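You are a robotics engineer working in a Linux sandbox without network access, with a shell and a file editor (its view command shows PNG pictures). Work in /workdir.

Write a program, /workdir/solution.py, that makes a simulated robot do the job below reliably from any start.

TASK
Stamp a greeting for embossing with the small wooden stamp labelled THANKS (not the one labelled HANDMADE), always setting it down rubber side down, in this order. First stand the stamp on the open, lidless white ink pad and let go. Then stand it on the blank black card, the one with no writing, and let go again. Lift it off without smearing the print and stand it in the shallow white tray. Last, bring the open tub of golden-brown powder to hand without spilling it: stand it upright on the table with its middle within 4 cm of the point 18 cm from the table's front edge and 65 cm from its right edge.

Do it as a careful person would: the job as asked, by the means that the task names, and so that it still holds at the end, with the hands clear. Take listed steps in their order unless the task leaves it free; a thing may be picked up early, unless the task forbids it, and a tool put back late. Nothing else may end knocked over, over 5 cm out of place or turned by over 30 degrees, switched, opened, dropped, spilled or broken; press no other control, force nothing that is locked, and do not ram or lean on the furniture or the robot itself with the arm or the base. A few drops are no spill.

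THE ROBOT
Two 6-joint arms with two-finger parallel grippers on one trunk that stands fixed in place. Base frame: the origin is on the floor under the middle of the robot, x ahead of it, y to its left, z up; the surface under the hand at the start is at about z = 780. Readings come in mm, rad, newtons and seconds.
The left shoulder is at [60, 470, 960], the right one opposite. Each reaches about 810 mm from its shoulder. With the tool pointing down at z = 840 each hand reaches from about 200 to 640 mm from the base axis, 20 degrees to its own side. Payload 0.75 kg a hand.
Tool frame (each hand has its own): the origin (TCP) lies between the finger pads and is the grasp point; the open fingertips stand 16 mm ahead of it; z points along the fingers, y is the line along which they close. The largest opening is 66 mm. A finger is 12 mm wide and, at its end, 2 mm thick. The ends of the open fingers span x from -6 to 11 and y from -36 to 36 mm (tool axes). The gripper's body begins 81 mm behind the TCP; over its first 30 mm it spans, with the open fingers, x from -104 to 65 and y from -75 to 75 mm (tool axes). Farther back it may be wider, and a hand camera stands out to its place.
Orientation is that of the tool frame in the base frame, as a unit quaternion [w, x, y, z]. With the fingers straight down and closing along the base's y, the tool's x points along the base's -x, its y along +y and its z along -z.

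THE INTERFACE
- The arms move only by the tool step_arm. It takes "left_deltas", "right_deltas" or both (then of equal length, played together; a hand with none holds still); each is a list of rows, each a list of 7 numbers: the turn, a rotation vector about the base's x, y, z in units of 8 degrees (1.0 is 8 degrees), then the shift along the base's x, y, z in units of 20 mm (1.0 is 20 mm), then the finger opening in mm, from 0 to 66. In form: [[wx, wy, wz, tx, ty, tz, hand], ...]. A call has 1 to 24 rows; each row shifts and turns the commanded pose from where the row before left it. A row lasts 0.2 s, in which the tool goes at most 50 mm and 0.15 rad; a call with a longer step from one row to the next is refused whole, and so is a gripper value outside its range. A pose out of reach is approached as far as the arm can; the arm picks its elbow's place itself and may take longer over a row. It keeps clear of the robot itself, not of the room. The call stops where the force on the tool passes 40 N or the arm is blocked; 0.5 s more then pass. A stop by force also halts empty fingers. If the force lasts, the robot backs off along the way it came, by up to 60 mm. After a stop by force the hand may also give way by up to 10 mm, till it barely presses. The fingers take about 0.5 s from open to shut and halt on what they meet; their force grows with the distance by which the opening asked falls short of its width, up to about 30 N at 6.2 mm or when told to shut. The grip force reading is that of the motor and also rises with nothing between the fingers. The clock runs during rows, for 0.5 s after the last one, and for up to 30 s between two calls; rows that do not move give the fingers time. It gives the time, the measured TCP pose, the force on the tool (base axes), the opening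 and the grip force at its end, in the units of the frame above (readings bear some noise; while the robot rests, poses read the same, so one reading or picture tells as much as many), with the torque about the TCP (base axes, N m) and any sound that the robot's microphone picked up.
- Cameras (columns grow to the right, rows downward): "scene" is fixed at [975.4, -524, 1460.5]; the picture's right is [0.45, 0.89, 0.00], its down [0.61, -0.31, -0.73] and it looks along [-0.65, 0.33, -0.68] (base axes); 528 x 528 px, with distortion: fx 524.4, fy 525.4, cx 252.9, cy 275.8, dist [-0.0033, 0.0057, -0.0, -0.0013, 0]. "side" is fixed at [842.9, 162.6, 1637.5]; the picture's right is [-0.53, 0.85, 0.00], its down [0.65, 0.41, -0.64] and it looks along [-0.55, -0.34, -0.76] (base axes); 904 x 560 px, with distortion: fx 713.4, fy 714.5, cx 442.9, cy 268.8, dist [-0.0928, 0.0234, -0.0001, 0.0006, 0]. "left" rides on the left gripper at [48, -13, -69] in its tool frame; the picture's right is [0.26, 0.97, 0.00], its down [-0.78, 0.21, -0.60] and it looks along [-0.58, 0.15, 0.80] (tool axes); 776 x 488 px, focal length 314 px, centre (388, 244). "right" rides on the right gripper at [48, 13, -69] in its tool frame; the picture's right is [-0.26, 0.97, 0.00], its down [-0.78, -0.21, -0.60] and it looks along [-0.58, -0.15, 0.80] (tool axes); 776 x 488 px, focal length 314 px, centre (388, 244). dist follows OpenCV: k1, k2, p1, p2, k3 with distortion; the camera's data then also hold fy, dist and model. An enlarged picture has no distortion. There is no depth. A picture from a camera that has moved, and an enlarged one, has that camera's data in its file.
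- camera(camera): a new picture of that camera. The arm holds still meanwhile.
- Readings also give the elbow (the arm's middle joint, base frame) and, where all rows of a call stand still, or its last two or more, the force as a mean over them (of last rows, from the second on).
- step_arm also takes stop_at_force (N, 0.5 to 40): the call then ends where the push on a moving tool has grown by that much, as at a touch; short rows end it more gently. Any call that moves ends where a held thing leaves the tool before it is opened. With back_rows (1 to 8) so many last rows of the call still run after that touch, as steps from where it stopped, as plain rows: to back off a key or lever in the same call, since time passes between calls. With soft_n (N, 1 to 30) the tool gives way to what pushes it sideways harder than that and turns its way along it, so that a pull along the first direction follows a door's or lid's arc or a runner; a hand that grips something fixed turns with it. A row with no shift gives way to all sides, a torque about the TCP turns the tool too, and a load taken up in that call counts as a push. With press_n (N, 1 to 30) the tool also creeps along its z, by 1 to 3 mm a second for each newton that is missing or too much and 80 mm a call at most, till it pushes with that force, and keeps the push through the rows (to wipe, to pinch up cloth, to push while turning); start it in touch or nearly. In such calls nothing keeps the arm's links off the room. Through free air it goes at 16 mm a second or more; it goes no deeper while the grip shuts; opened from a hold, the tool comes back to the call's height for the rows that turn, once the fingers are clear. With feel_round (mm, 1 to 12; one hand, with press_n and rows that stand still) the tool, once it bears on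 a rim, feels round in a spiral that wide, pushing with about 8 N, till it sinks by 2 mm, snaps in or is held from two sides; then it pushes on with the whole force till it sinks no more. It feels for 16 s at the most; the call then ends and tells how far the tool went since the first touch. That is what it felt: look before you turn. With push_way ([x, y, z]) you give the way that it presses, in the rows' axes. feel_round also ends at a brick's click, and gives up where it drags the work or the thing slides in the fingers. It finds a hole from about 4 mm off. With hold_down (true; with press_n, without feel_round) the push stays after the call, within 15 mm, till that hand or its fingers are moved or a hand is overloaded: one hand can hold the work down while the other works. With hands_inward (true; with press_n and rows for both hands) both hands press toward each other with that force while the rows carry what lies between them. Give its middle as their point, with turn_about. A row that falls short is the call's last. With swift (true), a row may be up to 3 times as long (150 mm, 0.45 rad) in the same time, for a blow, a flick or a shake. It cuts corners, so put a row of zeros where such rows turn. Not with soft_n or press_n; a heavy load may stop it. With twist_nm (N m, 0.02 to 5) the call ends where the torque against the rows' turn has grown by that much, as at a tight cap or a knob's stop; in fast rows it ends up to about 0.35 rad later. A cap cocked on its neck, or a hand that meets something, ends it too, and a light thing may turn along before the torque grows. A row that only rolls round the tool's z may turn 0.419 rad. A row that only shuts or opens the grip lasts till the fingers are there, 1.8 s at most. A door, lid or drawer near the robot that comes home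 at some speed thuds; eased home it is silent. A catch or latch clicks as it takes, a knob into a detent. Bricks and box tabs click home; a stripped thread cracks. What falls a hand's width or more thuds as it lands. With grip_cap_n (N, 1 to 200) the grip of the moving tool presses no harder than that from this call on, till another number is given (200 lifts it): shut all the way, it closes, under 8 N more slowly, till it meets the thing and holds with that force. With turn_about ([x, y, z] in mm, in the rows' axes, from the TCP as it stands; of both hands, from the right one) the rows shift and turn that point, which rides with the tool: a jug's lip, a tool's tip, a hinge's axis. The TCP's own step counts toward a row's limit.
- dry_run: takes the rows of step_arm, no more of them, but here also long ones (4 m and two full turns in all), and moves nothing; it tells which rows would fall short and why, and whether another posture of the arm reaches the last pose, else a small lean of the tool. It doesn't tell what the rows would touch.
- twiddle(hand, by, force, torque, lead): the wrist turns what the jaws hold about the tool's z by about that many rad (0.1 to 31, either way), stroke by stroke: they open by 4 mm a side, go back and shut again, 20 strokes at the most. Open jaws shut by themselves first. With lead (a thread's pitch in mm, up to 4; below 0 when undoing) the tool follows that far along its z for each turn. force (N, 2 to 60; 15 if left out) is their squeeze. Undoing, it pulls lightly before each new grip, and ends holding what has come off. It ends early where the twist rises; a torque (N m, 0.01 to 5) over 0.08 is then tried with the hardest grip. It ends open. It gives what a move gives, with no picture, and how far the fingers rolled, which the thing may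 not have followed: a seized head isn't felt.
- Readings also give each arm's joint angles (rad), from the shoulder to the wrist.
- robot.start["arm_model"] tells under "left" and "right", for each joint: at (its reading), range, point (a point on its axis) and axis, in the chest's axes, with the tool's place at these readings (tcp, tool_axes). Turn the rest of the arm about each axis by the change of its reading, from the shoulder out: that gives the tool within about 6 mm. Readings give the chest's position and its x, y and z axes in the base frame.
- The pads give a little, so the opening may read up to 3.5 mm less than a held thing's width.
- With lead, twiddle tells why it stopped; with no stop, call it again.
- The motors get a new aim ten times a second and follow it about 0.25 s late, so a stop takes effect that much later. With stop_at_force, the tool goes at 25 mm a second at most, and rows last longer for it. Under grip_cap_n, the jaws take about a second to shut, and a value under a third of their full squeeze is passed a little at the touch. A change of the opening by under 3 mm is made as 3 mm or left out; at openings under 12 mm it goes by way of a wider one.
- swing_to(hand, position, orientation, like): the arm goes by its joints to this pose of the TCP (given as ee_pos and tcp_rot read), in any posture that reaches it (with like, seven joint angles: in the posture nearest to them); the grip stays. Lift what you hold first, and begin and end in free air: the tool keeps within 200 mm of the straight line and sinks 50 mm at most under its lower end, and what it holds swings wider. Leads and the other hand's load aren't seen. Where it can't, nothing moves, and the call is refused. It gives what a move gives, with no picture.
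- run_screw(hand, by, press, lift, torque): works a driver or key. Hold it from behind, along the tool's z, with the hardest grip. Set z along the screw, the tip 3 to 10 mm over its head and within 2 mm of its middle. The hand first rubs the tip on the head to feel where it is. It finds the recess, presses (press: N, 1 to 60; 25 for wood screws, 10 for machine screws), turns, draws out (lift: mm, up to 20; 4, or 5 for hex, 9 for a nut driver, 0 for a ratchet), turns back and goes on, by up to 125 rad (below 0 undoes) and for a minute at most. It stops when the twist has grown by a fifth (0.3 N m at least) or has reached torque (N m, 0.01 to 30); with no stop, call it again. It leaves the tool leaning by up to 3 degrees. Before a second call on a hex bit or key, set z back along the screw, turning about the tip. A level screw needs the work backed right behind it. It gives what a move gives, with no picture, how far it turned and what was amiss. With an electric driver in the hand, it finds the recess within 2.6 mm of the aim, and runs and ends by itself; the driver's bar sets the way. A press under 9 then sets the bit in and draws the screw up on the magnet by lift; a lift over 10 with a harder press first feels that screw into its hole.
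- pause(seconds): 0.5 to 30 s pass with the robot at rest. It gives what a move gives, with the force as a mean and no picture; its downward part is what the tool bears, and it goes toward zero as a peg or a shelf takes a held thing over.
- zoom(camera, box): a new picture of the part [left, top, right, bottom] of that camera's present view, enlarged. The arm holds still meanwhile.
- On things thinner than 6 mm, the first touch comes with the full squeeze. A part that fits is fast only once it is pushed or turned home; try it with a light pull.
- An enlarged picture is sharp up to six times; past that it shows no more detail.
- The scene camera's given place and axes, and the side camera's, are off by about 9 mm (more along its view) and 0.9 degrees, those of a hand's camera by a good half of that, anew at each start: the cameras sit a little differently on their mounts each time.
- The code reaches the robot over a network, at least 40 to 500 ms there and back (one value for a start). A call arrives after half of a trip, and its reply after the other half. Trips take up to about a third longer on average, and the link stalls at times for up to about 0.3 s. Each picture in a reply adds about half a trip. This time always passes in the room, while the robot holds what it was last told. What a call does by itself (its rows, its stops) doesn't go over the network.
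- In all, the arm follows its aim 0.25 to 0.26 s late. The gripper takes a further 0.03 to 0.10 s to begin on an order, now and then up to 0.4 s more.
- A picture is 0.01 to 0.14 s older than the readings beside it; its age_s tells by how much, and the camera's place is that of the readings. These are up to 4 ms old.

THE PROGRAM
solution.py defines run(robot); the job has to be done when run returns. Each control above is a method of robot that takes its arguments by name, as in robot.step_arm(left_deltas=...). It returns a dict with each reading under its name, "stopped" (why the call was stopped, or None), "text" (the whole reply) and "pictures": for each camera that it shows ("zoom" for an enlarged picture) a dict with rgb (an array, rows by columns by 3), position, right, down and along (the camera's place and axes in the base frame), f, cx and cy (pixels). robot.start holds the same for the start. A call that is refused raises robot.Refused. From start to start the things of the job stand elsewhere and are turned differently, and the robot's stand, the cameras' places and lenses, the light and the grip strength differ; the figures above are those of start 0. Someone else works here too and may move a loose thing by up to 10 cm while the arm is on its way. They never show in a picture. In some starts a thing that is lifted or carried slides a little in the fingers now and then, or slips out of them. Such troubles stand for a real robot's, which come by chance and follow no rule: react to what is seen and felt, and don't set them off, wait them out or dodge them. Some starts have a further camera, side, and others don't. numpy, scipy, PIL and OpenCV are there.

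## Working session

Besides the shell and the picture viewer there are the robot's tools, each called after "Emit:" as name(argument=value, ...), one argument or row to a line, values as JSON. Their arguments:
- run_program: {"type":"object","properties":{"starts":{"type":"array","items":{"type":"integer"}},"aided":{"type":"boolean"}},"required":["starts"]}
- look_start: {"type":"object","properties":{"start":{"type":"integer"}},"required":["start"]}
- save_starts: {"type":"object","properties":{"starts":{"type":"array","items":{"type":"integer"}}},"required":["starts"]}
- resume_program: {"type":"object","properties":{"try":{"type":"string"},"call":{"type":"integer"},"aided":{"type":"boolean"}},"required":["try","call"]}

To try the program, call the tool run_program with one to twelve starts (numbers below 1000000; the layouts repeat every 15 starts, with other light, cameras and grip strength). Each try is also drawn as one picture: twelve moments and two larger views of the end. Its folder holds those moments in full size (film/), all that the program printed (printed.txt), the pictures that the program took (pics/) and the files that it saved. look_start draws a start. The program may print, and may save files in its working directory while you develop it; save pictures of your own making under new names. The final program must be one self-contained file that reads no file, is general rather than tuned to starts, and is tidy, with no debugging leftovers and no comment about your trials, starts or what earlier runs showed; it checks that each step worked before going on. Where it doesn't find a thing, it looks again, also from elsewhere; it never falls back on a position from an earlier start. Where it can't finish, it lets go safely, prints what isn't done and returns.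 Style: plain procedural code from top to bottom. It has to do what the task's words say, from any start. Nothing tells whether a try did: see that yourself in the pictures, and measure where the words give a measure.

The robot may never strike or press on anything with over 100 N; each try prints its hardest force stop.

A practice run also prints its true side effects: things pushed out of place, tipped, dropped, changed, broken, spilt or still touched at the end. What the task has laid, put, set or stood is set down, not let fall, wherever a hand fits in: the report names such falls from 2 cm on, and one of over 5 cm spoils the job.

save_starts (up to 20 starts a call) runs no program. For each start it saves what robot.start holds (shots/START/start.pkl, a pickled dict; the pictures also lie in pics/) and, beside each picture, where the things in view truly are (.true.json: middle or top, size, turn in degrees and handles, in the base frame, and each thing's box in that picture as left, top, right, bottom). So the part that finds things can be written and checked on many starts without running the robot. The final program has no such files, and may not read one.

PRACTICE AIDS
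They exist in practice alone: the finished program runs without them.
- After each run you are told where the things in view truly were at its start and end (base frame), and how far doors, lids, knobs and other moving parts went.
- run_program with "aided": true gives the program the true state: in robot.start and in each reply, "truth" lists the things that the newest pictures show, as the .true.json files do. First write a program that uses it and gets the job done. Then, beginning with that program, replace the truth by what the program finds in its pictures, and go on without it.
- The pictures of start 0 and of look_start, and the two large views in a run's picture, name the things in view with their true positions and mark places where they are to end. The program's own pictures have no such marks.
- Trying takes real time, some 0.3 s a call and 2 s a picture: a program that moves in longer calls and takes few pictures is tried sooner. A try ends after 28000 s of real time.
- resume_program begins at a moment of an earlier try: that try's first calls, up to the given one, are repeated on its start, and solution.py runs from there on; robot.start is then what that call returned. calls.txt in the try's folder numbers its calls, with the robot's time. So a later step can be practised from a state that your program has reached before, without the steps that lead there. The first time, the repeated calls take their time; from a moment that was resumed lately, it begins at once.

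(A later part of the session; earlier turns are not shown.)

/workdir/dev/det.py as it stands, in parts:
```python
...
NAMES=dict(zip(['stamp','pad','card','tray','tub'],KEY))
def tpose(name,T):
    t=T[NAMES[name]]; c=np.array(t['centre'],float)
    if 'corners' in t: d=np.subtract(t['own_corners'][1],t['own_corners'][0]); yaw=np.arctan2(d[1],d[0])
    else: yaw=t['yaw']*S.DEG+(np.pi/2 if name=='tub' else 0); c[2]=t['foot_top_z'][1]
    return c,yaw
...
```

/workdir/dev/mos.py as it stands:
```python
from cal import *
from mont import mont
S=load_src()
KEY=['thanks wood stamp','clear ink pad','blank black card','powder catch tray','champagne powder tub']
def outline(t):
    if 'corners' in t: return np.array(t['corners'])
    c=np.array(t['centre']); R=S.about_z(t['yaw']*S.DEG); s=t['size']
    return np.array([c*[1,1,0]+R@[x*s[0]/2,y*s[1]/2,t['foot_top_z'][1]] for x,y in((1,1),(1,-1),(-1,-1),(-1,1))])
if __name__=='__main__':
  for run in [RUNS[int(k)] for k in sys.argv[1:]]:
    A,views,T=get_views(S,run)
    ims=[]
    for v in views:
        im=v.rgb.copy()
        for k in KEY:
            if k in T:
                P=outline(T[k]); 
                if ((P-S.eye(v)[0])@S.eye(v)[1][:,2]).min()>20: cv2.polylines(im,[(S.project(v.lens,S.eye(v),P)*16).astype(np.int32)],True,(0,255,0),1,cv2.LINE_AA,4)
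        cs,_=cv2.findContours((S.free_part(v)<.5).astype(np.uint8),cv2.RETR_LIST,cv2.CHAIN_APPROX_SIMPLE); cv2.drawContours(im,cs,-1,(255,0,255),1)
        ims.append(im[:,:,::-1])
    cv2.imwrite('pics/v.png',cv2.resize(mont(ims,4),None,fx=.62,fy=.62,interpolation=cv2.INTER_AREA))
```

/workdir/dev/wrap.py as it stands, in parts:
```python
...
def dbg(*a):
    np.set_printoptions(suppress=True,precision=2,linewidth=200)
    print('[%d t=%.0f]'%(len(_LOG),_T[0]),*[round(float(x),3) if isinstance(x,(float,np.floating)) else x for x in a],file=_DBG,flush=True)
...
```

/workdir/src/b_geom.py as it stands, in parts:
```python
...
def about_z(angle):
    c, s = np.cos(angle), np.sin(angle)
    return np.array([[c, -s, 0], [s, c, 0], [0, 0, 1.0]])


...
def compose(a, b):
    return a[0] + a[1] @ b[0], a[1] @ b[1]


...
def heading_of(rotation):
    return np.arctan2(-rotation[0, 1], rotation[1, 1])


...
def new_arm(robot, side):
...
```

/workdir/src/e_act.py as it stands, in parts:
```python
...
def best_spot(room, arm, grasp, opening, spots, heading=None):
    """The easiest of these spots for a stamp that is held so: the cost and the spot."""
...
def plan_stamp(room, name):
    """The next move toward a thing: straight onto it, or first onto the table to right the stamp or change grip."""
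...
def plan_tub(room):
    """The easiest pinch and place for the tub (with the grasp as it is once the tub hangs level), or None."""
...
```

```bash
cd /workdir && cat src/e_act.py
```

```text
# ---------------------------------------------------------------- looking and planning

def seek(room, name, arms, beside=None):
    """Look for a thing about its last place, from ever further viewpoints. False if it is not found."""
    near, views = np.r_[room.places[name][0][:2], TABLE_Z + THINGS[name].top], []
    for shift in SEARCH_SHIFTS:
        options = [(*viewpoint(arm, near + [*shift, 0]), arm) for arm in arms]
        cost, pose, arm = min(options, key=lambda option: option[0] + np.linalg.norm(hand_pose(option[2])[0] - near) / 300)
        if cost == np.inf:
            continue
        use(room.arms, arm)
        arrived = travel(arm, pose)
        if arm.load is not None and not holds_stamp(arm):
            return False
        if not arrived:
            continue
        if arm.load is None and arm.grip != WIDE_OPEN:
            set_grip(arm, WIDE_OPEN)
        views.append(snap(arm))
        if beside is not None:
            views[-1].load = compose(inverse(hand_pose(arm)), beside)
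        found = find(name, views[-1:], near, 160)
        if found is None and name != "stamp" and len(views) > 1:
            found = find(name, views, near, 160)
        if found:
            room.places[name] = (name == "tub" and fit_rim(views[-1], found)) or found
            return True
    if any(arm.load is not None for arm in arms):
        return False
    found = find(name, survey(room.arms, 1), np.array(WORK_MIDDLE), WORK_SPAN)
    room.places[name] = found or room.places[name]
    return found is not None


def clearance(room, points, names):
    """The least distance of these points from the named things; of the tray, only the wall counts."""
    least = np.inf
    for name in names:
        x, y, z = placed(inverse(room.places[name]), points).T
        aside = outline_distance(x, y, THINGS[name].size, 10)
        if name == "tray":
            aside = np.maximum(aside, -aside - 20)
        least = min(least, np.maximum(aside, z).min())
    return least


def effort(room, arm, pose, opening, obstacles=OBSTACLES, lift=35):
    """The cost of working with the hand at a pose: the arm's strain and the nearness of other things."""
    cost = max(strain(arm, pose), strain(arm, raised(pose, lift)))
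    if cost == np.inf or placed(pose, HAND_CORNERS)[:, 2].min() < TABLE_Z + 12:
        return np.inf
    free = clearance(room, placed(pose, np.vstack([*finger_hulls(opening), HAND_CORNERS])), obstacles)
    return cost + 4 * ramp(free, 8, 2) + 10 * ramp(free, 2, -8) if free > -8 else np.inf


def upright_grasps():
    """Ways to hold the standing stamp: a penalty, the hand's pose in the stamp's axes, and the opening."""
    grasps = []
    for quarter, (penalty, opening) in enumerate(((0.0, 50.0), (1.5, WIDE_OPEN)) * 2):
        for tilt in (-20, 0, 8, 16, 22, 28, 33, 40):
            rotation = hand_rotation(quarter * 90 * DEG, tilt * DEG)
            tip = (abs(tilt) / 20 - 15) * UP
            grasps.append((penalty + (tilt / 25) ** 2 + 3 * (not 0 <= tilt < 35), (tip - rotation @ TIP, rotation), opening))
    return grasps


def rolling_grasps(side):
    """Ways to hold a stamp that lies with this side up by its ends, the hand leaning toward the label."""
    rotations = [(roll, about_x(-side * roll * DEG) @ hand_rotation(flip * 90 * DEG)) for roll in (46, 52, 58, 64) for flip in (-1, 1)]
    return [(abs(roll - 52) / 12, (-STAMP_HEIGHT / 2 * UP - rotation @ TIP, rotation), WIDE_OPEN) for roll, rotation in rotations]


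def best_spot(room, arm, grasp, opening, spots, heading=None):
    """The easiest of these spots for a stamp that is held so: the cost and the spot."""
    best = np.inf, None
    for penalty, spot in spots:
        pose = compose(spot, grasp)
        penalty += 0 if heading is None else 0.3 * abs(heading_of(pose[1]) - heading)
        if penalty < best[0]:
            best = min(best, (penalty + effort(room, arm, pose, opening), spot), key=lambda option: option[0])
    return best


def with_onward_cost(room, spots, later_spots):
    """These spots, each also bearing the cost of taking the stamp from there to one of the later spots."""
    ways = [(penalty + best_spot(room, arm, grasp, opening, later_spots)[0], arm, grasp, opening)
            for arm in room.arms for penalty, grasp, opening in upright_grasps()]
    ways.sort(key=lambda way: way[0])
    costed = []
    for penalty, spot in spots:
        least = DEAD_END
        for cost, arm, grasp, opening in ways:
            if cost < least:
                least = min(least, cost + effort(room, arm, compose(spot, grasp), opening))
        costed.append((penalty + least, spot))
    return costed


def spots_on(room, name):
    """Poses in which the stamp stands well inside a thing, each with a penalty for its nearness to the edge."""
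    thing, spots = THINGS[name], []
    corners = box_points(STAMP_SIZE, [0])
    shifts = [(x, y) for x in (0, -30, 30) for y in (0, -12, 12)] if name == "tray" else [(0, 0)]
    for x, y in shifts:
        for angle in np.arange(0, 360, 30 if name == "tray" else 10) * DEG:
            spot = np.array([x, y, thing.floor - thing.top + STAMP_HEIGHT]), about_z(angle)
            margin = -outline_distance(*placed(spot, corners).T[:2], thing.room).max()
            if margin > 3:
                spots.append((3 * ramp(margin, 16, 3) ** 2 + np.hypot(x, y) / 100, compose(room.places[name], spot)))
    return with_onward_cost(room, spots, spots_on(room, "tray")) if name == "card" else spots


def spots_aside(room, near, rolls=(0,)):
    """Poses in which the stamp bears on the bare table, upright or still rolled by some degrees, with penalties."""
    spots = []
    for place in room.bare_places:
        if clearance(room, place[None], [*OBSTACLES, "card"]) > 45:
            for roll in np.array(rolls) * DEG:
                height = STAMP_HEIGHT * np.cos(roll) + STAMP_SIZE[1] / 2 * abs(np.sin(roll))
                penalty = np.linalg.norm((place - near)[:2]) / 100 + 5 * abs(roll)
                spots += [(penalty, (place + height * UP, about_z(angle) @ about_x(roll))) for angle in np.arange(0, 360, 30) * DEG]
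    return sorted(spots, key=lambda option: option[0])


def lies_on_side(stamp):
    return lean_of(stamp[1]) > 60 * DEG


def stands_on(room, name):
    """Whether the stamp stands upright on a thing with all four corners."""
    thing, stamp = THINGS[name], room.places["stamp"]
    x, y, z = placed(compose(inverse(room.places[name]), stamp), box_points(STAMP_SIZE, [-STAMP_HEIGHT])).T
    inside = outline_distance(x, y, thing.room).max() < (12 if name == "tray" else 4)
    return inside and np.abs(z + thing.top - thing.floor).max() < 7 and lean_of(stamp[1]) < 10 * DEG


def best_move(room, grasps, target, spots):
    """The arm and grasp with which the stamp gets most easily to one of these spots, or None."""
    best = np.inf, None
    for arm in room.arms:
        for penalty, grasp, opening in grasps:
            pose = compose(room.places["stamp"], grasp)
            cost = penalty + effort(room, arm, pose, opening)
            if cost < best[0]:
                cost += best_spot(room, arm, grasp, opening, spots, heading_of(pose[1]))[0]
            if cost < best[0]:
                best = cost, SimpleNamespace(arm=arm, grasp=grasp, opening=opening, target=target, spots=spots)
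    dbg('plan', target, best[0], best[1] and (best[1].arm.side, round(heading_of(compose(room.places["stamp"], best[1].grasp)[1]) / DEG), round(180 - lean_of(best[1].grasp[1]) / DEG), best[1].opening))  #D
    return best[1]


def plan_stamp(room, name):
    """The next move toward a thing: straight onto it, or first onto the table to right the stamp or change grip."""
    stamp = room.places["stamp"]
    if lies_on_side(stamp):
        side = np.sign(stamp[1][2, 1])
        return best_move(room, rolling_grasps(side), "table", spots_aside(room, stamp[0], side * np.array([5, 15, 25])))
    spots = spots_on(room, name)
    move = best_move(room, upright_grasps(), name, spots)
    if move is None:
        halts = with_onward_cost(room, spots_aside(room, stamp[0]), spots)
        move = best_move(room, upright_grasps(), "table", [halt for halt in halts if halt[0] < DEAD_END])
    return move


def wall_grasp(end, shift, flip, tilt, lean):
    """The hand's pose in the tub's axes for a pinch on one of its short walls, the tips leaning inward."""
    rotation = about_y(end * lean) @ hand_rotation(flip * 90 * DEG, tilt)
    return np.array([end * (TUB_RIM[0] / 2 + 2), shift, -11.0]) - rotation @ TIP, rotation


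def tub_outline(pose):
    """Points round the tub's body and clips at the height of its foot."""
    x, y = np.array([[55, 0], [52, 36], [55, 18], [28, 45], [28, 64], [0, 64]]).T
    return placed(pose, np.array([[a * u, b * v, -TUB_HEIGHT] for u, v in zip(x, y) for a in (-1, 1) for b in (-1, 1)]))


def plan_tub(room):
    """The easiest pinch and place for the tub (with the grasp as it is once the tub hangs level), or None."""
    tub, places, best = room.places["tub"], [], (np.inf, None)
    for dx, dy in [(0, 0)] + [(r * np.cos(a), r * np.sin(a)) for r in (10, 20) for a in np.arange(0, 360, 45) * DEG]:
        for angle in np.arange(-180, 180, 15) * DEG:
            place = room.goal + [dx, dy, TUB_HEIGHT], about_z(angle) @ tub[1]
            free = clearance(room, tub_outline(place), ["pad", "tray", "card"])
            if free > -10:
                places.append((np.hypot(dx, dy) / 8 + 0.5 * abs(angle) + 4 * ramp(free, 18, 3) + max(3 - free, 0), place))
    places.sort(key=lambda option: option[0])
    ways = [(end, shift, flip, tilt * DEG, lean * DEG) for end in (-1, 1) for flip in (-1, 1) for shift in (0, -12, 12)
            for tilt in (0, 10, 20, 28, 35, 42) for lean in (5, 12, 18, 24)]
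    for arm in room.arms:
        for way in ways:
            grasp, level = wall_grasp(*way), wall_grasp(*way[:4], 5 * DEG)
            cost = abs(way[1]) / 15 + (way[3] / (25 * DEG)) ** 2 + (way[4] / (14 * DEG)) ** 2
            cost += effort(room, arm, compose(tub, grasp), PINCH_OPENING, ["pad", "tray"], 25)
            for penalty, place in places:
                if cost + penalty >= best[0]:
                    break
                total = cost + penalty + effort(room, arm, compose(place, level), PINCH_OPENING, ["pad", "tray"], 25)
                if total < best[0]:
                    best = total, SimpleNamespace(arm=arm, grasp=grasp, level=level, place=place)
                    chosen = way  #D
    dbg('plan tub', best[0], best[1] and (best[1].arm.side, chosen[:3], round(chosen[3] / DEG), round(chosen[4] / DEG), best[1].place[0] - room.goal, round(heading_of(best[1].place[1]) / DEG)))  #D
    return best[1]


# ---------------------------------------------------------------- handling

def grips(arm):
    return arm.grip == 0 and arm.width > 1


def carry(arm, pose, pace):
    """Take the load to a pose in short stages. False if the robot stopped or the fingers lost it."""
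    start = hand_pose(arm)
    distance, angle = gap(start, pose)
    stages = int(max(distance, angle * 150) / 90) + 1
    return all(glide(arm, between(arm, start, pose, (k + 1) / stages), pace) and grips(arm) for k in range(stages))


def lower(arm, expected_z):
    """Lower the load till the hand stays behind its aim; away from the expected height, till it clearly does."""
    z = hand_pose(arm)[0][2] - 4
    while grips(arm) and z > TABLE_Z - 5:
        z = min(z, hand_pose(arm)[0][2]) - 4
        nod(arm, z)
        reached = hand_pose(arm)[0][2]
        dbg('touch', reached - expected_z, 'short', reached - z)  #D
        if reached - z > (4.5 if reached < expected_z + 3 else 11):
            break
    relax(arm)


def touch_down(arm, pose):
    """Lower the load onto a pose until it bears. False if it is lost or bears at quite another height."""
    if not settle(arm, swung(arm, pose, 9), 2.5, pace=8) and hand_pose(arm)[0][2] > pose[0][2] + 18:
        return False
    lower(arm, pose[0][2])
    return grips(arm) and abs(hand_pose(arm)[0][2] - pose[0][2]) < 12


def let_go(arm, opening):
    """Open the fingers gently, and draw them back along their length."""
    arm.grip, arm.load = min(arm.width + 8, opening), None
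    relax(arm)
    set_grip(arm, opening)
    glide(arm, backed(hand_pose(arm), 50), 10)


def holds_stamp(arm):
    return arm.load is not None and arm.grip == 0 and np.abs(np.subtract(STAMP_SIZE, arm.width)).min() < 5


def held_pose(arm):
    return compose(hand_pose(arm), arm.load)


def read_load(view):
    """Note how the stamp sits in the fingers, for it may slide. False if its label is not made out."""
    arm = view.arm
    stamp = read_stamp(view, held_pose(arm))
    if stamp is not None:
        dbg('slid', compose(inverse(held_pose(arm)), stamp)[0], turn_vector(held_pose(arm)[1].T @ stamp[1]) / DEG, arm.width)  #D
        arm.load = view.load = compose(inverse(hand_pose(arm)), stamp)
    return stamp is not None


def shut_and_lift(arm):
    """Shut the fingers just as the hand begins to rise, so that the stamp is not rubbed on what it stands on."""
    low = hand_pose(arm)[0][2]
    aim = arm.q - np.where(np.arange(6) == 1, arm.lag[1], arm.lag.mean(axis=0)) + shoulder_turn(arm, 5)
    for _ in range(16):
        aim = aim + shoulder_turn(arm, -2)
        if not send(arm, [aim]) or hand_pose(arm)[0][2] > low + 1.2:
            break
    dbg('slack', _, hand_pose(arm)[0][2] - low)  #D
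    arm.grip = 0
    send(arm, [aim + shoulder_turn(arm, -height) for height in (2.5, 5, 7.5, 11, 20, 20)])


def pick_stamp(room, move):
    """Centre the fingers on the stamp by its label, so that they do not shift it, and lift it. True if it is held."""
    arm = move.arm
    use(room.arms, arm)
    if not travel(arm, backed(compose(room.places["stamp"], move.grasp), 60)):
        return False
    set_grip(arm, move.opening)
    for step in range(18):
        if not lies_on_side(room.places["stamp"]):
            stamp = read_stamp(snap(arm), room.places["stamp"])
            if stamp is None:
                return False
            room.places["stamp"] = levelled(stamp)
        here, wanted = hand_pose(arm), swung(arm, compose(room.places["stamp"], move.grasp), -2.5)
        (along, across, ahead), rotation = compose(inverse(here), wanted)
        twist = wrap(heading_of(wanted[1]) - heading_of(here[1]))
        dbg('centre', np.array([along, across, ahead]), twist / DEG)  #D
        slack = 1 + max(step - 8, 0) / 3
        if ahead > 34 or (ahead > 12 and max(abs(across), abs(along)) > 4 * slack):
            moved = glide(arm, backed(wanted, 24), 10)
        elif max(abs(along), abs(ahead)) > 2.5 * slack or np.linalg.norm(turn_vector(rotation)) > 2 * DEG * slack:
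            moved = glide(arm, backed(wanted, 3 * (ahead > 12)), 8)
        elif abs(across) > 0.6 * slack or abs(twist) > 0.8 * DEG * slack:
            moved = glide(arm, (here[0] + across * here[1][:, 1], about_z(twist) @ here[1]))
        else:
            arm.load = inverse(move.grasp)
            shut_and_lift(arm)
            dbg_truth('grasped %.1f' % arm.width)  #D
            return holds_stamp(arm)
        if not moved:
            break
    return False


def carry_stamp(room, arm, stamp):
    """Bring the held stamp to a pose, low but over whatever lies between. False if that failed."""
    start = held_pose(arm)
    way = np.linspace(start[0], stamp[0], 40) * [1, 1, 0]
    tops = [room.places[name][0][2] + 10 * (name == "tub") for name in OBSTACLES if clearance(room, way, [name]) < 45]
    over = max(stamp[0][2], max([TABLE_Z + 5] + tops) + STAMP_HEIGHT + 16)
    for stop in (raised(start, over - start[0][2]), raised(stamp, over - stamp[0][2]), stamp):
        pose = compose(stop, inverse(arm.load))
        for _ in range(2):
            if gap(hand_pose(arm), pose)[0] > 6 and not carry(arm, pose, 18):
                return False
    return holds_stamp(arm)


def ease_down(arm, spot):
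    """Lower the stamp in small steps till it all but touches at a spot: pressed on, it would shift the card."""
    settle(arm, swung(arm, compose(spot, inverse(arm.load)), 13), pace=8)
    corners = box_points(STAMP_SIZE, [-STAMP_HEIGHT])
    for _ in range(30):
        if not holds_stamp(arm) or not read_load(snap(arm)):
            break
        rest = placed(held_pose(arm), corners)[:, 2].min() - placed(spot, corners)[:, 2].min()
        dbg('ease', rest, held_pose(arm)[0] - spot[0], lean_of(held_pose(arm)[1]) / DEG)  #D
        if rest < 3.2:
            return np.linalg.norm((held_pose(arm)[0] - spot[0])[:2]) < 12
        send(arm, [arm.aim + shoulder_turn(arm, max(0.55 * (rest - 3.5), 0.8))])
    return False


def deliver_stamp(room, arm, opening, target, spots):
    """Carry the held stamp over a thing, see that this is still there, and lower the stamp onto it."""
    for _ in range(4):
        read_load(snap(arm))
        spot = best_spot(room, arm, inverse(arm.load), opening, spots, heading_of(hand_pose(arm)[1]))[1]
        if spot is None or not carry_stamp(room, arm, raised(spot, 28)):
            return False
        view = snap(arm)
        read_load(view)
        if target != "table":
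            _, fit, shown = best_place(target, [view], room.places[target][0], 4)
            dbg('still', target, fit, shown)  #D
            if fit < 0.8 or shown < 0.12:
                if not seek(room, target, [arm]):
                    return False
                spots = spots_on(room, target)
                continue
        return ease_down(arm, spot) if target == "card" else touch_down(arm, compose(spot, inverse(arm.load)))
    return False


def move_stamp(room, move):
    """Pick the stamp up, stand it on the move's target or else on the table, and let go. True if on the target."""
    arm = move.arm
    delivered = pick_stamp(room, move) and deliver_stamp(room, arm, move.opening, move.target, move.spots)
    dbg_truth('delivered %s' % delivered)  #D
    if not delivered and grips(arm):
        if not (holds_stamp(arm) and deliver_stamp(room, arm, move.opening, "table", spots_aside(room, held_pose(arm)[0]))):
            lower(arm, TABLE_Z + STAMP_HEIGHT)
    if arm.load is not None:
        room.places["stamp"] = held_pose(arm)
    let_go(arm, move.opening)
    return delivered


def stand_stamp_on(room, name):
    """Stand the stamp on a thing and let go. True once it is seen standing there."""
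    for _ in range(10):
        move = plan_stamp(room, name)
        if move is None:
            return False
        delivered = move_stamp(room, move)
        stamp = read_stamp(snap(move.arm), room.places["stamp"])
        dbg_truth('released')  #D
        if stamp is not None and lean_of(stamp[1]) < 20 * DEG:
            room.places["stamp"] = levelled(stamp)
        elif not seek(room, "stamp", room.arms):
            return False
        if not seek(room, name, room.arms, room.places["stamp"]):
            return False
        # A stamp that slipped onto the pad or into the tray is set down anew; on the card it has made its print.
        if stands_on(room, name) and (delivered or name == "card"):
            return True
    return False


def pinch_tub(room, move, look_twice):
    """Close the fingers on the tub's wall, aimed by its rim. True if they hold it."""
    arm = move.arm
    use(room.arms, arm)
    if not travel(arm, backed(compose(room.places["tub"], move.grasp), 60)):
        return False
    set_grip(arm, PINCH_OPENING)
    tub = fit_rim(snap(arm), room.places["tub"])
    if tub is None or gap(tub, room.places["tub"])[0] > 12:
        return False
    room.places["tub"] = tub
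    if not settle(arm, backed(compose(tub, move.grasp), 24), 3):
        return False
    closer = fit_rim(snap(arm), tub, tub[0][2] + np.arange(-1, 2))
    if closer is not None and gap(closer, tub)[0] < 5:
        room.places["tub"] = closer
    elif look_twice:
        return False
    if not settle(arm, compose(room.places["tub"], move.grasp)):
        return False
    for opening in (13, 7, 0):
        set_grip(arm, opening)
    dbg_truth('pinched %.1f' % arm.width, arm)  #D
    return grips(arm) and arm.width < 13


def deliver_tub(room, move):
    """Lift the pinched tub a little, carry it level to its place and lower it till it bears."""
    arm, tub, place = move.arm, room.places["tub"], move.place
    way = np.concatenate([tub_outline((spot, tub[1])) for spot in np.linspace(tub[0], place[0], 12)])
    tops = [room.places[name][0][2] + TUB_HEIGHT for name in ("pad", "tray") if clearance(room, way, [name]) < 15]
    over = max([tub[0][2]] + tops) + 16
    lifted = compose(raised(tub, over - tub[0][2]), move.grasp)
    settle(arm, lifted, 4)
    dbg_truth('tub lifted', arm)  #D
    if not grips(arm) or hand_pose(arm)[0][2] < lifted[0][2] - 12:
        return False
    if not carry(arm, compose(raised(place, over - place[0][2]), move.level), 10):
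        return False
    dbg_truth('tub over', arm)  #D
    return touch_down(arm, compose(place, move.level))


def tub_at_goal(room):
    x, y, z = room.places["tub"][0] - room.goal
    return np.hypot(x, y) < GOAL_RADIUS - 12 and abs(z - TUB_HEIGHT) < 5


def fetch_tub(room):
    """Stand the tub at the goal, clear of the pad as that now lies. True once it is seen standing there."""
    seek(room, "pad", room.arms)
    for attempt in range(10):
        if not seek(room, "tub", room.arms):
            return False
        if tub_at_goal(room):
            return True
        move = plan_tub(room)
        if move is None:
            return False
        if pinch_tub(room, move, look_twice=attempt % 2 == 0):
            delivered = deliver_tub(room, move)
            dbg_truth('tub delivered %s' % delivered, move.arm)  #D
            if not delivered:
                lower(move.arm, compose(move.place, move.level)[0][2])
            room.places["tub"] = compose(hand_pose(move.arm), inverse(move.level))
        let_go(move.arm, PINCH_OPENING)
    return False


# ---------------------------------------------------------------- the job

def take_stock(arms):
    """Survey the table: the room with the places of the five things and of the goal, or None."""
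    for round_number in range(3):
        views = survey(arms, round_number)
        if not calibrate(arms, views):
            continue
        dbg_cal(arms)  #D
        places = {name: find(name, views, np.array(WORK_MIDDLE), WORK_SPAN) for name in THINGS}
        goal = find_goal(views)
        dbg('goal', goal)  #D
        if goal is not None and all(places.values()):
            return SimpleNamespace(arms=arms, places=places, goal=goal, bare_places=find_bare_places(views, goal))
    return None


def do_job(arms, steps):
    """Take the steps in their order, striking each off the list once it is seen to be done."""
    room = take_stock(arms)
    if room is None:
        return
    for name in ("pad", "card", "tray"):
        if not stand_stamp_on(room, name):
            return
        steps.pop(0)
    if not fetch_tub(room):
        return
    steps[:] = ["keep the stamp standing in the tray"]
    if seek(room, "stamp", arms) and seek(room, "tray", arms, room.places["stamp"]):
        if stands_on(room, "tray") or stand_stamp_on(room, "tray"):
            steps.pop(0)


def run(robot):
    arms = [new_arm(robot, "right"), new_arm(robot, "left")]
    steps = ["stand the stamp on the ink pad", "stand it on the black card", "stand it in the tray", "fetch the tub"]
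    try:
        do_job(arms, steps)
    except robot.Refused as refusal:
        print("The robot refused a call:", refusal)
    for arm in arms:
        if grips(arm):
            lower(arm, TABLE_Z + STAMP_HEIGHT)
            let_go(arm, min(arm.width + 20, WIDE_OPEN))
        park(arm)
    print("Not done: %s." % "; ".join(steps) if steps else "All steps are done.")
```

```bash
cd /workdir && cat dev/wrap.py dev/build.sh dev/plan.py dev/rep.py dev/r2.py dev/lib.py dev/ev.py dev/cardlog.py dev/tr.py dev/show.py
```

```text
# ---- development wrapper
import pickle as _pk, time as _tm, sys as _sys, traceback as _tb
_LOG=[]; _DBG=open('dbg.txt','w')
def dbg(*a):
    np.set_printoptions(suppress=True,precision=2,linewidth=200)
    print('[%d t=%.0f]'%(len(_LOG),_T[0]),*[round(float(x),3) if isinstance(x,(float,np.floating)) else x for x in a],file=_DBG,flush=True)
_ROOM=[]; _T=[0.]; _TRUTH={}
class _Proxy:
    def __init__(s,r): s._r=r; s.start=r.start; s.Refused=r.Refused
    def __getattr__(s,n):
        f=getattr(s._r,n)
        def g(**k):
            r=f(**k); _T[0]=r.get('time',_T[0])
            for t in r.get('truth') or []:
                o=_TRUTH.get(t['name'],{})
                if 'centre' in o and np.linalg.norm(np.subtract(o['centre'],t['centre']))>8 and t['name'] not in('thanks wood stamp','left clip','right clip'): dbg('MOVED',t['name'],o['centre'],o.get('yaw'),t['centre'],t.get('yaw'))
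                _TRUTH[t['name']]=t
            q={a:b for a,b in r.items() if a not in('pictures',)}
            q['pictures']={c:{a:b for a,b in p.items() if a!='rgb'} for c,p in (r.get('pictures') or {}).items()}
            _LOG.append((n,k,q))
            if r.get('stopped'): dbg('STOPPED',r['stopped'])
            if 'sound' in r.get('text','') or 'hear' in r.get('text',''): dbg('SOUND',[l for l in r['text'].split('\n') if 'sound' in l or 'hear' in l])
            return r
        return g
def dbg_truth(tag,arm=None):
    if not _TRUTH: return dbg('#',tag)
    if arm is not None: snap(arm)
    out=[]
    for n in (('champagne powder tub','left clip','right clip') if arm else ('thanks wood stamp',)):
        t=_TRUTH.get(n,{}); out+=[t.get(k) for k in (('now',) if 'clip' in n else ('centre','yaw','tilt'))]
    dbg('#',tag,'TRUE',*out)
def dbg_cal(arms):
    for x in arms: dbg(x.side,x.offsets[:6]/DEG,x.offsets[6:],x.mount[0]-x.given_mount[0])
    _pk.dump([(x.offsets,x.mount,x.wood) for x in arms],open('cal.pkl','wb'))
_run=run
def run(robot):
    t0=_tm.time()
    for t in robot.start.get('truth') or []: _TRUTH[t['name']]=t
    try: _run(_Proxy(robot))
    finally:
        st=dict(robot.start); st['pictures']={c:{a:b for a,b in p.items() if a!='rgb'} for c,p in st['pictures'].items()}
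        _pk.dump((st,_LOG),open('rec.pkl','wb')); dbg('real time',_tm.time()-t0,'cpu',_tm.process_time())
#!/bin/bash
# dev build: sources with debug lines + wrapper
cd /workdir; cat src/*.py "$@" dev/wrap.py > solution.py; python3 -m pyflakes solution.py 2>/dev/null; python3 -c "import ast;ast.parse(open('/workdir/solution.py').read())"; wc -l solution.py
# planning check on the true layouts
import sys,time,json; sys.path.insert(0,'/workdir/dev')
from det import *
def layout(s):
    d=pickle.load(open(f'/workdir/shots/{s}/start.pkl','rb')); T={}
    for f in glob.glob(f'/workdir/shots/{s}/pics/*.true.json'):
        j=json.load(open(f))
        for t in (j if isinstance(j,list) else j.get('things',j.get('truth'))): T[t['name']]=t
    rb=types.SimpleNamespace(start=d); arms=[S.new_arm(rb,'right'),S.new_arm(rb,'left')]
    pl={}
    for n in NAMES:
        if NAMES[n] not in T: return None
        c,y=tpose(n,T); pl[n]=(c,S.about_z(y))
    return types.SimpleNamespace(arms=arms,places=pl,goal=np.array(T['table front strip']['top'])+[50,-150,0])
def sim(room):
    for name in('pad','card','tray'):
        t=time.time(); spots=S.spots_with_onward_cost(room,name); p=S.plan_stamp(room,name,spots)
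        if p is None: return name
        arm,g,o=p; room.places['stamp']=S.best_spot(room,arm,g,o,name,spots,S.heading_of(S.compose(room.places['stamp'],g)[1]))[1]
    return None if S.plan_tub(room) else 'tub'
if __name__=='__main__':
    S.dbg=lambda *a:print('   ',*[np.round(x,1) if isinstance(x,float) else x for x in a]) 
    np.set_printoptions(legacy='1.25',precision=1)
    for s in range(15):
        room=layout(s) or layout(s+15); print(s,{k:v[0][:2] for k,v in room.places.items()},room.goal); t=time.time(); print('  ->',sim(room),round(time.time()-t,1))
# helpers to rebuild views of a run with its own calibration
import sys; sys.path.insert(0,'/workdir/dev')
from lib import *
from types import SimpleNamespace as NS
def rebuild(S,run):
    run='/workdir/runs/'+run
    st,log=load_rec(run); rob=NS(start=st)
    arms={s:S.new_arm(rob,s) for s in('right','left')}
    for a,(o,m,w) in zip(arms.values(),pickle.load(open(run+'/cal.pkl','rb'))): a.offsets,a.mount,a.wood=o,m,w
    views={}
    for i,(n,k,r) in enumerate(log):
        for s,a in arms.items():
            if s+'_gripper_width' in r: a.width=r[s+'_gripper_width']
        if n=='camera':
            a=arms[k['camera']]; a.robot=NS(camera=lambda camera,r=r:r); views[i+1]=S.snap(a)
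    return st,log,arms,views
from cal import *
S=load_src()
for run in RUNS:
    A,views,T=get_views(S,run,n=19)
    t=T['thanks wood stamp']; c=np.array(t['centre'])+[0,0,13]; h=np.array(T['handmade wood stamp']['centre'])+[0,0,13]
    t0=time.time(); l,p=S.find_stamp(views,np.r_[S.WORK_MIDDLE,806],S.WORK_SPAN); dt=time.time()-t0
    print(run[-10:],round(l,3),p[0]-c,'%.1fs'%dt,'each',[round(x,2) for x in [S.find_stamp([v],c,20)[0] for v in views] if x>0],'hand',[round(x,2) for x in [S.find_stamp([v],h,10)[0] for v in views] if x>0])
import pickle,glob,cv2,numpy as np,types,sys,os
np.set_printoptions(suppress=True,precision=2,linewidth=200)
def load_src(files=None):
    m=types.ModuleType('sol'); src=''.join(open(f).read() for f in (files or sorted(glob.glob('/workdir/src/*.py'))))
    open('/tmp/sol_cat.py','w').write(src)
    exec(compile(src,'/tmp/sol_cat.py','exec'),m.__dict__); m.dbg=m.dbg_truth=m.dbg_cal=lambda *a:None; return m
def load_rec(run,pics=True):
    st,log=pickle.load(open(run+'/rec.pkl','rb'))
    if pics:
        rd=lambda f:cv2.imread(f)[:,:,::-1].copy()
        for c,p in st['pictures'].items(): p['rgb']=rd(f'{run}/pics/000_{c}.png')
        fs=[f for f in sorted(glob.glob(run+'/pics/*.png'),key=lambda f:int(os.path.basename(f).split('_')[0])) if not os.path.basename(f).startswith('000_')]
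        k=0
        for n,kw,r in log:
            for c,p in r['pictures'].items(): p['rgb']=rd(fs[k]); p['file']=fs[k]; k+=1
    return st,log
class Done(Exception): pass
class Replay:
    Refused=RuntimeError
    def __init__(s,run): s.start,s.log=load_rec(run); s.i=0
    def __getattr__(s,n):
        def g(**k):
            if n=='step_arm' and s.i<len(s.log) and s.log[s.i][0]!=n: return s.last
            while s.i<len(s.log) and s.log[s.i][0]=='step_arm' and n!='step_arm': s.last=s.log[s.i][2]; s.i+=1
            if s.i>=len(s.log) or s.log[s.i][0]!=n: raise Done(s.i)
            s.i+=1
            if n=='step_arm': s.last=s.log[s.i-1][2]
            return s.log[s.i-1][2]
        return g
def truth(st,log,upto=None):
    T={}
    for r in [st]+[l[2] for l in log[:upto]]:
        for t in r.get('truth') or []: T[t['name']]=t
    return T
# ev.py runs... : things that moved while nothing was gripped, slips, stops
import sys; from lib import *
for run in sys.argv[1:]:
    run=run.rstrip('/').split('/')[-1]
    st,log=load_rec('/workdir/runs/'+run,pics=False); T={t['name']:t for t in st.get('truth') or []}; out=[]; w={'left':66,'right':66}
    for i,(n,k,r) in enumerate(log,1):
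        held=min(w.values())<27.8
        for s in w: w[s]=r.get(s+'_gripper_width',w[s])
        held=held or min(w.values())<27.8
        if r.get('stopped'): out.append('%d STOP %s'%(i,r['stopped'][:70]))
        for t in r.get('truth') or []:
            o=T.get(t['name']); T[t['name']]=t
            if not o or 'centre' not in o or 'clip' in t['name']: continue
            d=np.subtract(t['centre'],o['centre'])
            if np.linalg.norm(d)>6 and not(held and t['name'] in('thanks wood stamp','champagne powder tub')): out.append('%d MOVED %s %s by %s yaw %s>%s tilt %s'%(i,t['name'],o['centre'],d,o.get('yaw'),t.get('yaw'),t.get('tilt')))
    d=open('/workdir/runs/'+run+'/dbg.txt').read()
    print(run,'plans',d.count('] plan'),'false',d.count('False'),*out,sep='\n    ' if 0 else ' | ')
# calls in which the card moved, or in which the grip changed near the card
import sys; from lib import *
S=load_src()
for run in sys.argv[1:]:
    st,log=load_rec('/workdir/runs/'+run,pics=False); T={t['name']:t for t in st['truth']}; print(run); w={}
    def cs(T):
        c=T['blank black card']; k=[k for k in c if 'corner' in k][0]; return np.array(c[k]),np.array(T['thanks wood stamp']['centre']),T['thanks wood stamp']['yaw'],T['thanks wood stamp']['tilt']
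    last=None
    for i,(n,k,r) in enumerate(log,1):
        for t in r.get('truth') or []: T[t['name']]=t
        if 'blank black card' not in T or 'thanks wood stamp' not in T: continue
        now=cs(T); ev=''
        for s in('left','right'):
            if s+'_gripper_width' in r:
                x=r[s+'_gripper_width']
                if s in w and (x<27.8)!=(w[s]<27.8): ev=s[0]+(' shut' if x<27.8 else ' open')
                w[s]=x
        if last is not None:
            d=now[0]-last[0]
            if (ev and np.linalg.norm(now[0].mean(0)[:2]-now[1][:2])<30) or np.abs(d).max()>0.5: print(' ',i,ev,'card',d.mean(0)[:2],'max',np.abs(d).max(),'stamp',last[1],now[1]-last[1],now[2]-last[2],'tilt',last[3],now[3])
        last=now
# tr.py run from to : per call hand pose and true stamp / card
import sys; from lib import *
S=load_src()
st,log=load_rec('/workdir/runs/'+sys.argv[1],pics=False)
names=sys.argv[4:] or ['thanks wood stamp','blank black card']
for i in range(int(sys.argv[2]),min(int(sys.argv[3]),len(log)+1)):
    n,k,r=log[i-1]
    T={t['name']:t for t in r.get('truth') or []}
    tr=' '.join('%s%s y%s t%s'%(nm.split()[-1],[int(x) for x in T[nm]['centre']],T[nm].get('yaw',''),T[nm].get('tilt','')) for nm in names if nm in T)
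    if n=='step_arm':
        side='left' if 'left_deltas' in k else 'right'; rows=np.array(k[side+'_deltas'])
        p=S.read_pose(r,side)
        print(i,'%.0f'%r['time'],side[0],len(rows),'cmd',(rows[:,3:6].sum(0)*20).round(),'g',rows[-1,6].round(1),'pos',p[0],'w',r[side+'_gripper_width'],'Fz',r[side+'_wrist_force'][2],tr)
    else: print(i,n,tr)
# show.py run idx... : pictures by log index (nearest picture at or before)
import sys; sys.path.insert(0,'/workdir/dev')
from mont import *
from lib import *
run='/workdir/runs/'+sys.argv[1]; st,log=load_rec(run); ims=[]
for i in map(int,sys.argv[2:]):
    while not log[i-1][2]['pictures']: i-=1
    im=list(log[i-1][2]['pictures'].values())[0]['rgb'][:,:,::-1].copy(); cv2.putText(im,str(i),(5,25),0,.9,(0,255,255),2); ims.append(im)
cols=min(len(ims),3) if len(ims)!=4 else 2; M=mont(ims,cols); f=min(1,1700/M.shape[1])
cv2.imwrite('/workdir/pics/v.png',cv2.resize(M,None,fx=f,fy=f,interpolation=cv2.INTER_AREA))
```

View /workdir/start0/pics/000_scene.png

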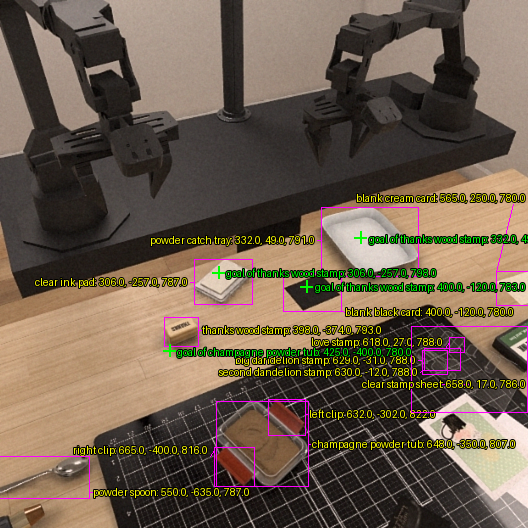

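```bash
cd /workdir && cat > dev/plan.py <<'EOF'
# planning check on the true layouts
import sys,time,json; sys.path.insert(0,'/workdir/dev')
from det import *
def layout(s):
    d=pickle.load(open(f'/workdir/shots/{s}/start.pkl','rb')); T={}
    for f in glob.glob(f'/workdir/shots/{s}/pics/*.true.json'):
        j=json.load(open(f))
        for t in (j if isinstance(j,list) else j.get('things',j.get('truth'))): T[t['name']]=t
    rb=types.SimpleNamespace(start=d); arms=[S.new_arm(rb,'right'),S.new_arm(rb,'left')]
    pl={}
    for n in NAMES:
        if NAMES[n] not in T: return None
        c,y=tpose(n,T); pl[n]=(c,S.about_z(y))
    goal=np.array(T['table front strip']['top'])+[50,-150,0]
    bare=np.array([[goal[0]-180+x,y,780.] for x in (50,100,150) for y in range(-500,300,50)])
    return types.SimpleNamespace(arms=arms,places=pl,goal=goal,bare_places=bare)
def sim(room):
    for name in('pad','card','tray'):
        for k in range(4):
            t=time.time(); m=S.plan_stamp(room,name)
            if m is None: return name
            room.places['stamp']=S.best_spot(room,m.arm,m.grasp,m.opening,m.spots,S.heading_of(S.compose(room.places['stamp'],m.grasp)[1]))[1]
            S.dbg('      cpu',time.time()-t)
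            if m.target==name: break
        else: return name+' loop'
    t=time.time(); ok=S.plan_tub(room); S.dbg('      cpu',time.time()-t)
    return None if ok else 'tub'
if __name__=='__main__':
    S.dbg=lambda *a:print('   ',*[np.round(x,1) if isinstance(x,float) else x for x in a],end='\n' if 'cpu' in a[0] else '') 
    np.set_printoptions(legacy='1.25',precision=1)
    for s in range(15):
        room=layout(s) or layout(s+15); print(s,{k:v[0][:2] for k,v in room.places.items()},room.goal); t=time.time(); print('  ->',sim(room),round(time.time()-t,1))
EOF
cat dev/det.py | head -30; python3 dev/plan.py
```

```text
from mos import *
NAMES=dict(zip(['stamp','pad','card','tray','tub'],KEY))
def tpose(name,T):
    t=T[NAMES[name]]; c=np.array(t['centre'],float)
    if 'corners' in t: d=np.subtract(t['own_corners'][1],t['own_corners'][0]); yaw=np.arctan2(d[1],d[0])
    else: yaw=t['yaw']*S.DEG+(np.pi/2 if name=='tub' else 0); c[2]=t['foot_top_z'][1]
    return c,yaw
if __name__=='__main__':
  for run in RUNS:
    A,views,T=get_views(S,run); print(run)
    for name in NAMES:
        t=time.time(); F=S.candidates(name,views,np.array([500,0.]),(320,620),count=3)
        c,yaw=tpose(name,T)
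        print('  %5s %.1fs'%(name,time.time()-t),*['%s %.1f fit %.2f sh %.2f |'%((p[0]-c)[:2].round(0),S.wrap(np.arctan2(p[1][1,0],p[1][0,0])-yaw,np.pi)/S.DEG,f,s) for p,f,s in F])
    t=time.time(); g=S.find_goal(views); print('  goal',g-np.array(T['table front strip']['top'])-[50,-150,0],time.time()-t)
0 {'stamp': array([ 398., -374.]), 'pad': array([ 306., -257.]), 'card': array([ 400., -120.]), 'tray': array([332.,  49.]), 'tub': array([ 648., -350.])} [ 425. -400.  780.]
    plan pad 1.2 ('right', -87, 0, 50.0)          cpu 0.0
    plan card 0.6 ('right', -61, 0, 50.0)          cpu 0.3
    plan tray 1.0 ('right', -77, 16, 50.0)          cpu 0.0
    plan tub 0.1 ('right', (-1, 0, -1), 0, 5, array([ 0.,  0., 42.]), 18)          cpu 0.2
  -> None 0.5
1 {'stamp': array([ 438., -215.]), 'pad': array([ 312., -153.]), 'card': array([350., -20.]), 'tray': array([332., 186.]), 'tub': array([ 547., -239.])} [ 375. -300.  780.]
    plan pad 1.6 ('right', 27, 0, 50.0)          cpu 0.0
    plan card 0.6 ('right', -86, 0, 50.0)          cpu 0.6
    plan tray 0.3 ('left', -77, 8, 50.0)          cpu 0.3
    plan tub 0.1 ('right', (1, 0, 1), 0, 5, array([ 0.,  0., 42.]), -154)          cpu 0.2
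  -> None 1.1
2 {'stamp': array([ 408., -272.]), 'pad': array([ 285., -282.]), 'card': array([ 400., -120.]), 'tray': array([329., 140.]), 'tub': array([ 660., -341.])} [ 425. -400.  780.]
    plan pad 1.7 ('right', 84, 0, 50.0)          cpu 0.0
    plan card 2.7 ('right', -85, 0, 50.0)          cpu 0.6
    plan tray 2.7 ('right', -67, 33, 50.0)          cpu 0.2
    plan tub 1.2 ('right', (1, 0, -1), 20, 5, array([ 0.,  0., 42.]), 171)          cpu 0.1
  -> None 0.9
3 {'stamp': array([ 433., -294.]), 'pad': array([ 371., -175.]), 'card': array([450., -70.]), 'tray': array([386., 133.]), 'tub': array([ 685., -322.])} [ 475. -350.  780.]
    plan pad 1.5 ('right', -20, 0, 50.0)          cpu 0.0
    plan card 3.3 ('right', 85, 8, 50.0)          cpu 0.7
    plan tray 2.8 ('right', 83, 33, 50.0)          cpu 0.2
    plan tub 1.2 ('right', (1, 0, 1), 20, 5, array([ 0.,  0., 42.]), -137)          cpu 0.2
  -> None 1.0
4 {'stamp': array([ 489., -222.]), 'pad': array([ 340., -116.]), 'card': array([450., -70.]), 'tray': array([465., 160.]), 'tub': array([ 689., -335.])} [ 475. -350.  780.]
    plan pad 1.2 ('right', -13, 0, 50.0)          cpu 0.0
    plan card 3.9 ('right', 66, 0, 50.0)          cpu 0.7
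    plan tray 2.3 ('left', -67, 33, 50.0)          cpu 0.3
    plan tub 1.1 ('right', (1, 0, 1), 20, 5, array([ 0.,  0., 42.]), -149)          cpu 0.2
  -> None 1.1
5 {'stamp': array([ 494., -236.]), 'pad': array([ 289., -323.]), 'card': array([ 400., -120.]), 'tray': array([314.,  30.]), 'tub': array([ 667., -381.])} [ 425. -400.  780.]
    plan pad 0.8 ('right', -15, 0, 50.0)          cpu 0.0
    plan card 0.6 ('right', -1, 0, 50.0)          cpu 0.2
    plan tray 0.6 ('right', -77, 8, 50.0)          cpu 0.0
    plan tub 0.6 ('right', (1, 0, -1), 10, 5, array([ 0.,  0., 42.]), 161)          cpu 0.2
  -> None 0.4
6 {'stamp': array([ 418., -335.]), 'pad': array([ 273., -234.]), 'card': array([350., -70.]), 'tray': array([373., 109.]), 'tub': array([ 630., -327.])} [ 375. -350.  780.]
    plan pad 0.8 ('right', -12, 0, 50.0)          cpu 0.0
    plan card 1.3 ('right', 1, 0, 50.0)          cpu 0.5
    plan tray 1.2 ('left', -77, 22, 50.0)          cpu 0.2
    plan tub 0.7 ('right', (-1, 0, -1), 10, 5, array([ 0.,  0., 42.]), 28)          cpu 0.2
  -> None 0.9
7 {'stamp': array([ 487., -324.]), 'pad': array([ 294., -235.]), 'card': array([ 400., -120.]), 'tray': array([451.,  66.]), 'tub': array([ 623., -339.])} [ 425. -400.  780.]
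    plan pad 0.9 ('right', -13, 0, 50.0)          cpu 0.0
    plan card 2.5 ('right', 24, 0, 50.0)          cpu 0.5
    plan tray 2.6 ('right', -77, 28, 50.0)          cpu 0.2
    plan tub 0.1 ('right', (1, 0, 1), 0, 5, array([ 0.,  0., 42.]), -159)          cpu 0.2
  -> None 0.9
8 {'stamp': array([ 373., -288.]), 'pad': array([ 288., -182.]), 'card': array([350., -70.]), 'tray': array([379., 168.]), 'tub': array([ 659., -328.])} [ 375. -350.  780.]
    plan pad 0.9 ('right', -44, 0, 50.0)          cpu 0.0
    plan card 1.2 ('right', -13, 0, 50.0)          cpu 0.7
    plan tray 1.3 ('left', -77, 22, 50.0)          cpu 0.4
    plan tub 0.9 ('right', (-1, 0, 1), 0, 5, array([ 0.,  0., 42.]), -18)          cpu 0.2
  -> None 1.3
9 {'stamp': array([ 521., -160.]), 'pad': array([ 335., -194.]), 'card': array([450., -70.]), 'tray': array([467., 119.]), 'tub': array([ 749., -272.])} [ 475. -350.  780.]
    plan pad 0.9 ('right', 37, 8, 50.0)          cpu 0.0
    plan card 3.8 ('right', 36, 0, 50.0)          cpu 0.7
    plan tray 2.6 ('left', -67, 33, 50.0)          cpu 0.3
    plan tub 4.7 ('right', (1, 0, -1), 35, 18, array([ 0.,  0., 42.]), 165)          cpu 0.2
  -> None 1.1
10 {'stamp': array([282., -68.]), 'pad': array([ 405., -165.]), 'card': array([350., -20.]), 'tray': array([344., 191.]), 'tub': array([ 697., -225.])} [ 375. -300.  780.]
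    plan pad 1.2 ('right', 11, 0, 50.0)          cpu 0.0
    plan card 0.3 ('right', -80, 0, 50.0)          cpu 0.6
    plan tray 0.2 ('left', -77, 8, 50.0)          cpu 0.3
    plan tub 2.6 ('right', (-1, 0, 1), 35, 5, array([ 0.,  0., 42.]), -96)          cpu 0.2
  -> None 1.1
11 {'stamp': array([ 351., -218.]), 'pad': array([ 244., -131.]), 'card': array([350., -70.]), 'tray': array([294., 197.]), 'tub': array([ 698., -266.])} [ 375. -350.  780.]
    plan pad 1.2 ('right', -68, 0, 50.0)          cpu 0.0
    plan card 1.3 ('right', 10, 0, 50.0)          cpu 0.5
    plan tray 1.3 ('left', -77, 22, 50.0)          cpu 0.3
    plan tub 2.5 ('right', (-1, 0, -1), 0, 18, array([ 0.,  0., 42.]), 20)          cpu 0.2
  -> None 1.0
12 {'stamp': array([ 396., -235.]), 'pad': array([282., -78.]), 'card': array([400., -20.]), 'tray': array([413., 159.]), 'tub': array([ 600., -200.])} [ 425. -300.  780.]
    plan pad 1.2 ('right', -78, 0, 50.0)          cpu 0.0
    plan card 2.1 ('right', 8, 0, 50.0)          cpu 0.7
    plan tray 0.5 ('left', -77, 16, 50.0)          cpu 0.2
    plan tub 0.5 ('right', (-1, 0, -1), 10, 5, array([ 0.,  0., 42.]), 74)          cpu 0.1
  -> None 1.1
13 {'stamp': array([ 458., -269.]), 'pad': array([ 323., -223.]), 'card': array([ 400., -120.]), 'tray': array([334., 138.]), 'tub': array([ 645., -367.])} [ 425. -400.  780.]
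    plan pad 1.1 ('right', -23, 0, 50.0)          cpu 0.0
    plan card 2.7 ('right', 38, 0, 50.0)          cpu 0.6
    plan tray 2.8 ('right', -77, 28, 50.0)          cpu 0.2
    plan tub 0.1 ('right', (1, 0, -1), 0, 5, array([ 0.,  0., 42.]), 170)          cpu 0.2
  -> None 1.0
14 {'stamp': array([ 541., -333.]), 'pad': array([ 418., -238.]), 'card': array([ 450., -120.]), 'tray': array([420., 117.]), 'tub': array([ 657., -280.])} [ 475. -400.  780.]
    plan pad 0.8 ('right', 25, 0, 50.0)          cpu 0.0
    plan card 3.5 ('right', 12, 0, 50.0)          cpu 0.5
    plan tray 3.2 ('right', 83, 33, 50.0)          cpu 0.1
    plan tub 1.0 ('right', (1, 0, -1), 20, 5, array([ 0.,  0., 42.]), 167)          cpu 0.1
  -> None 0.8
```

```bash
cd /workdir && dev/build.sh
```

```text
1381 solution.py
```

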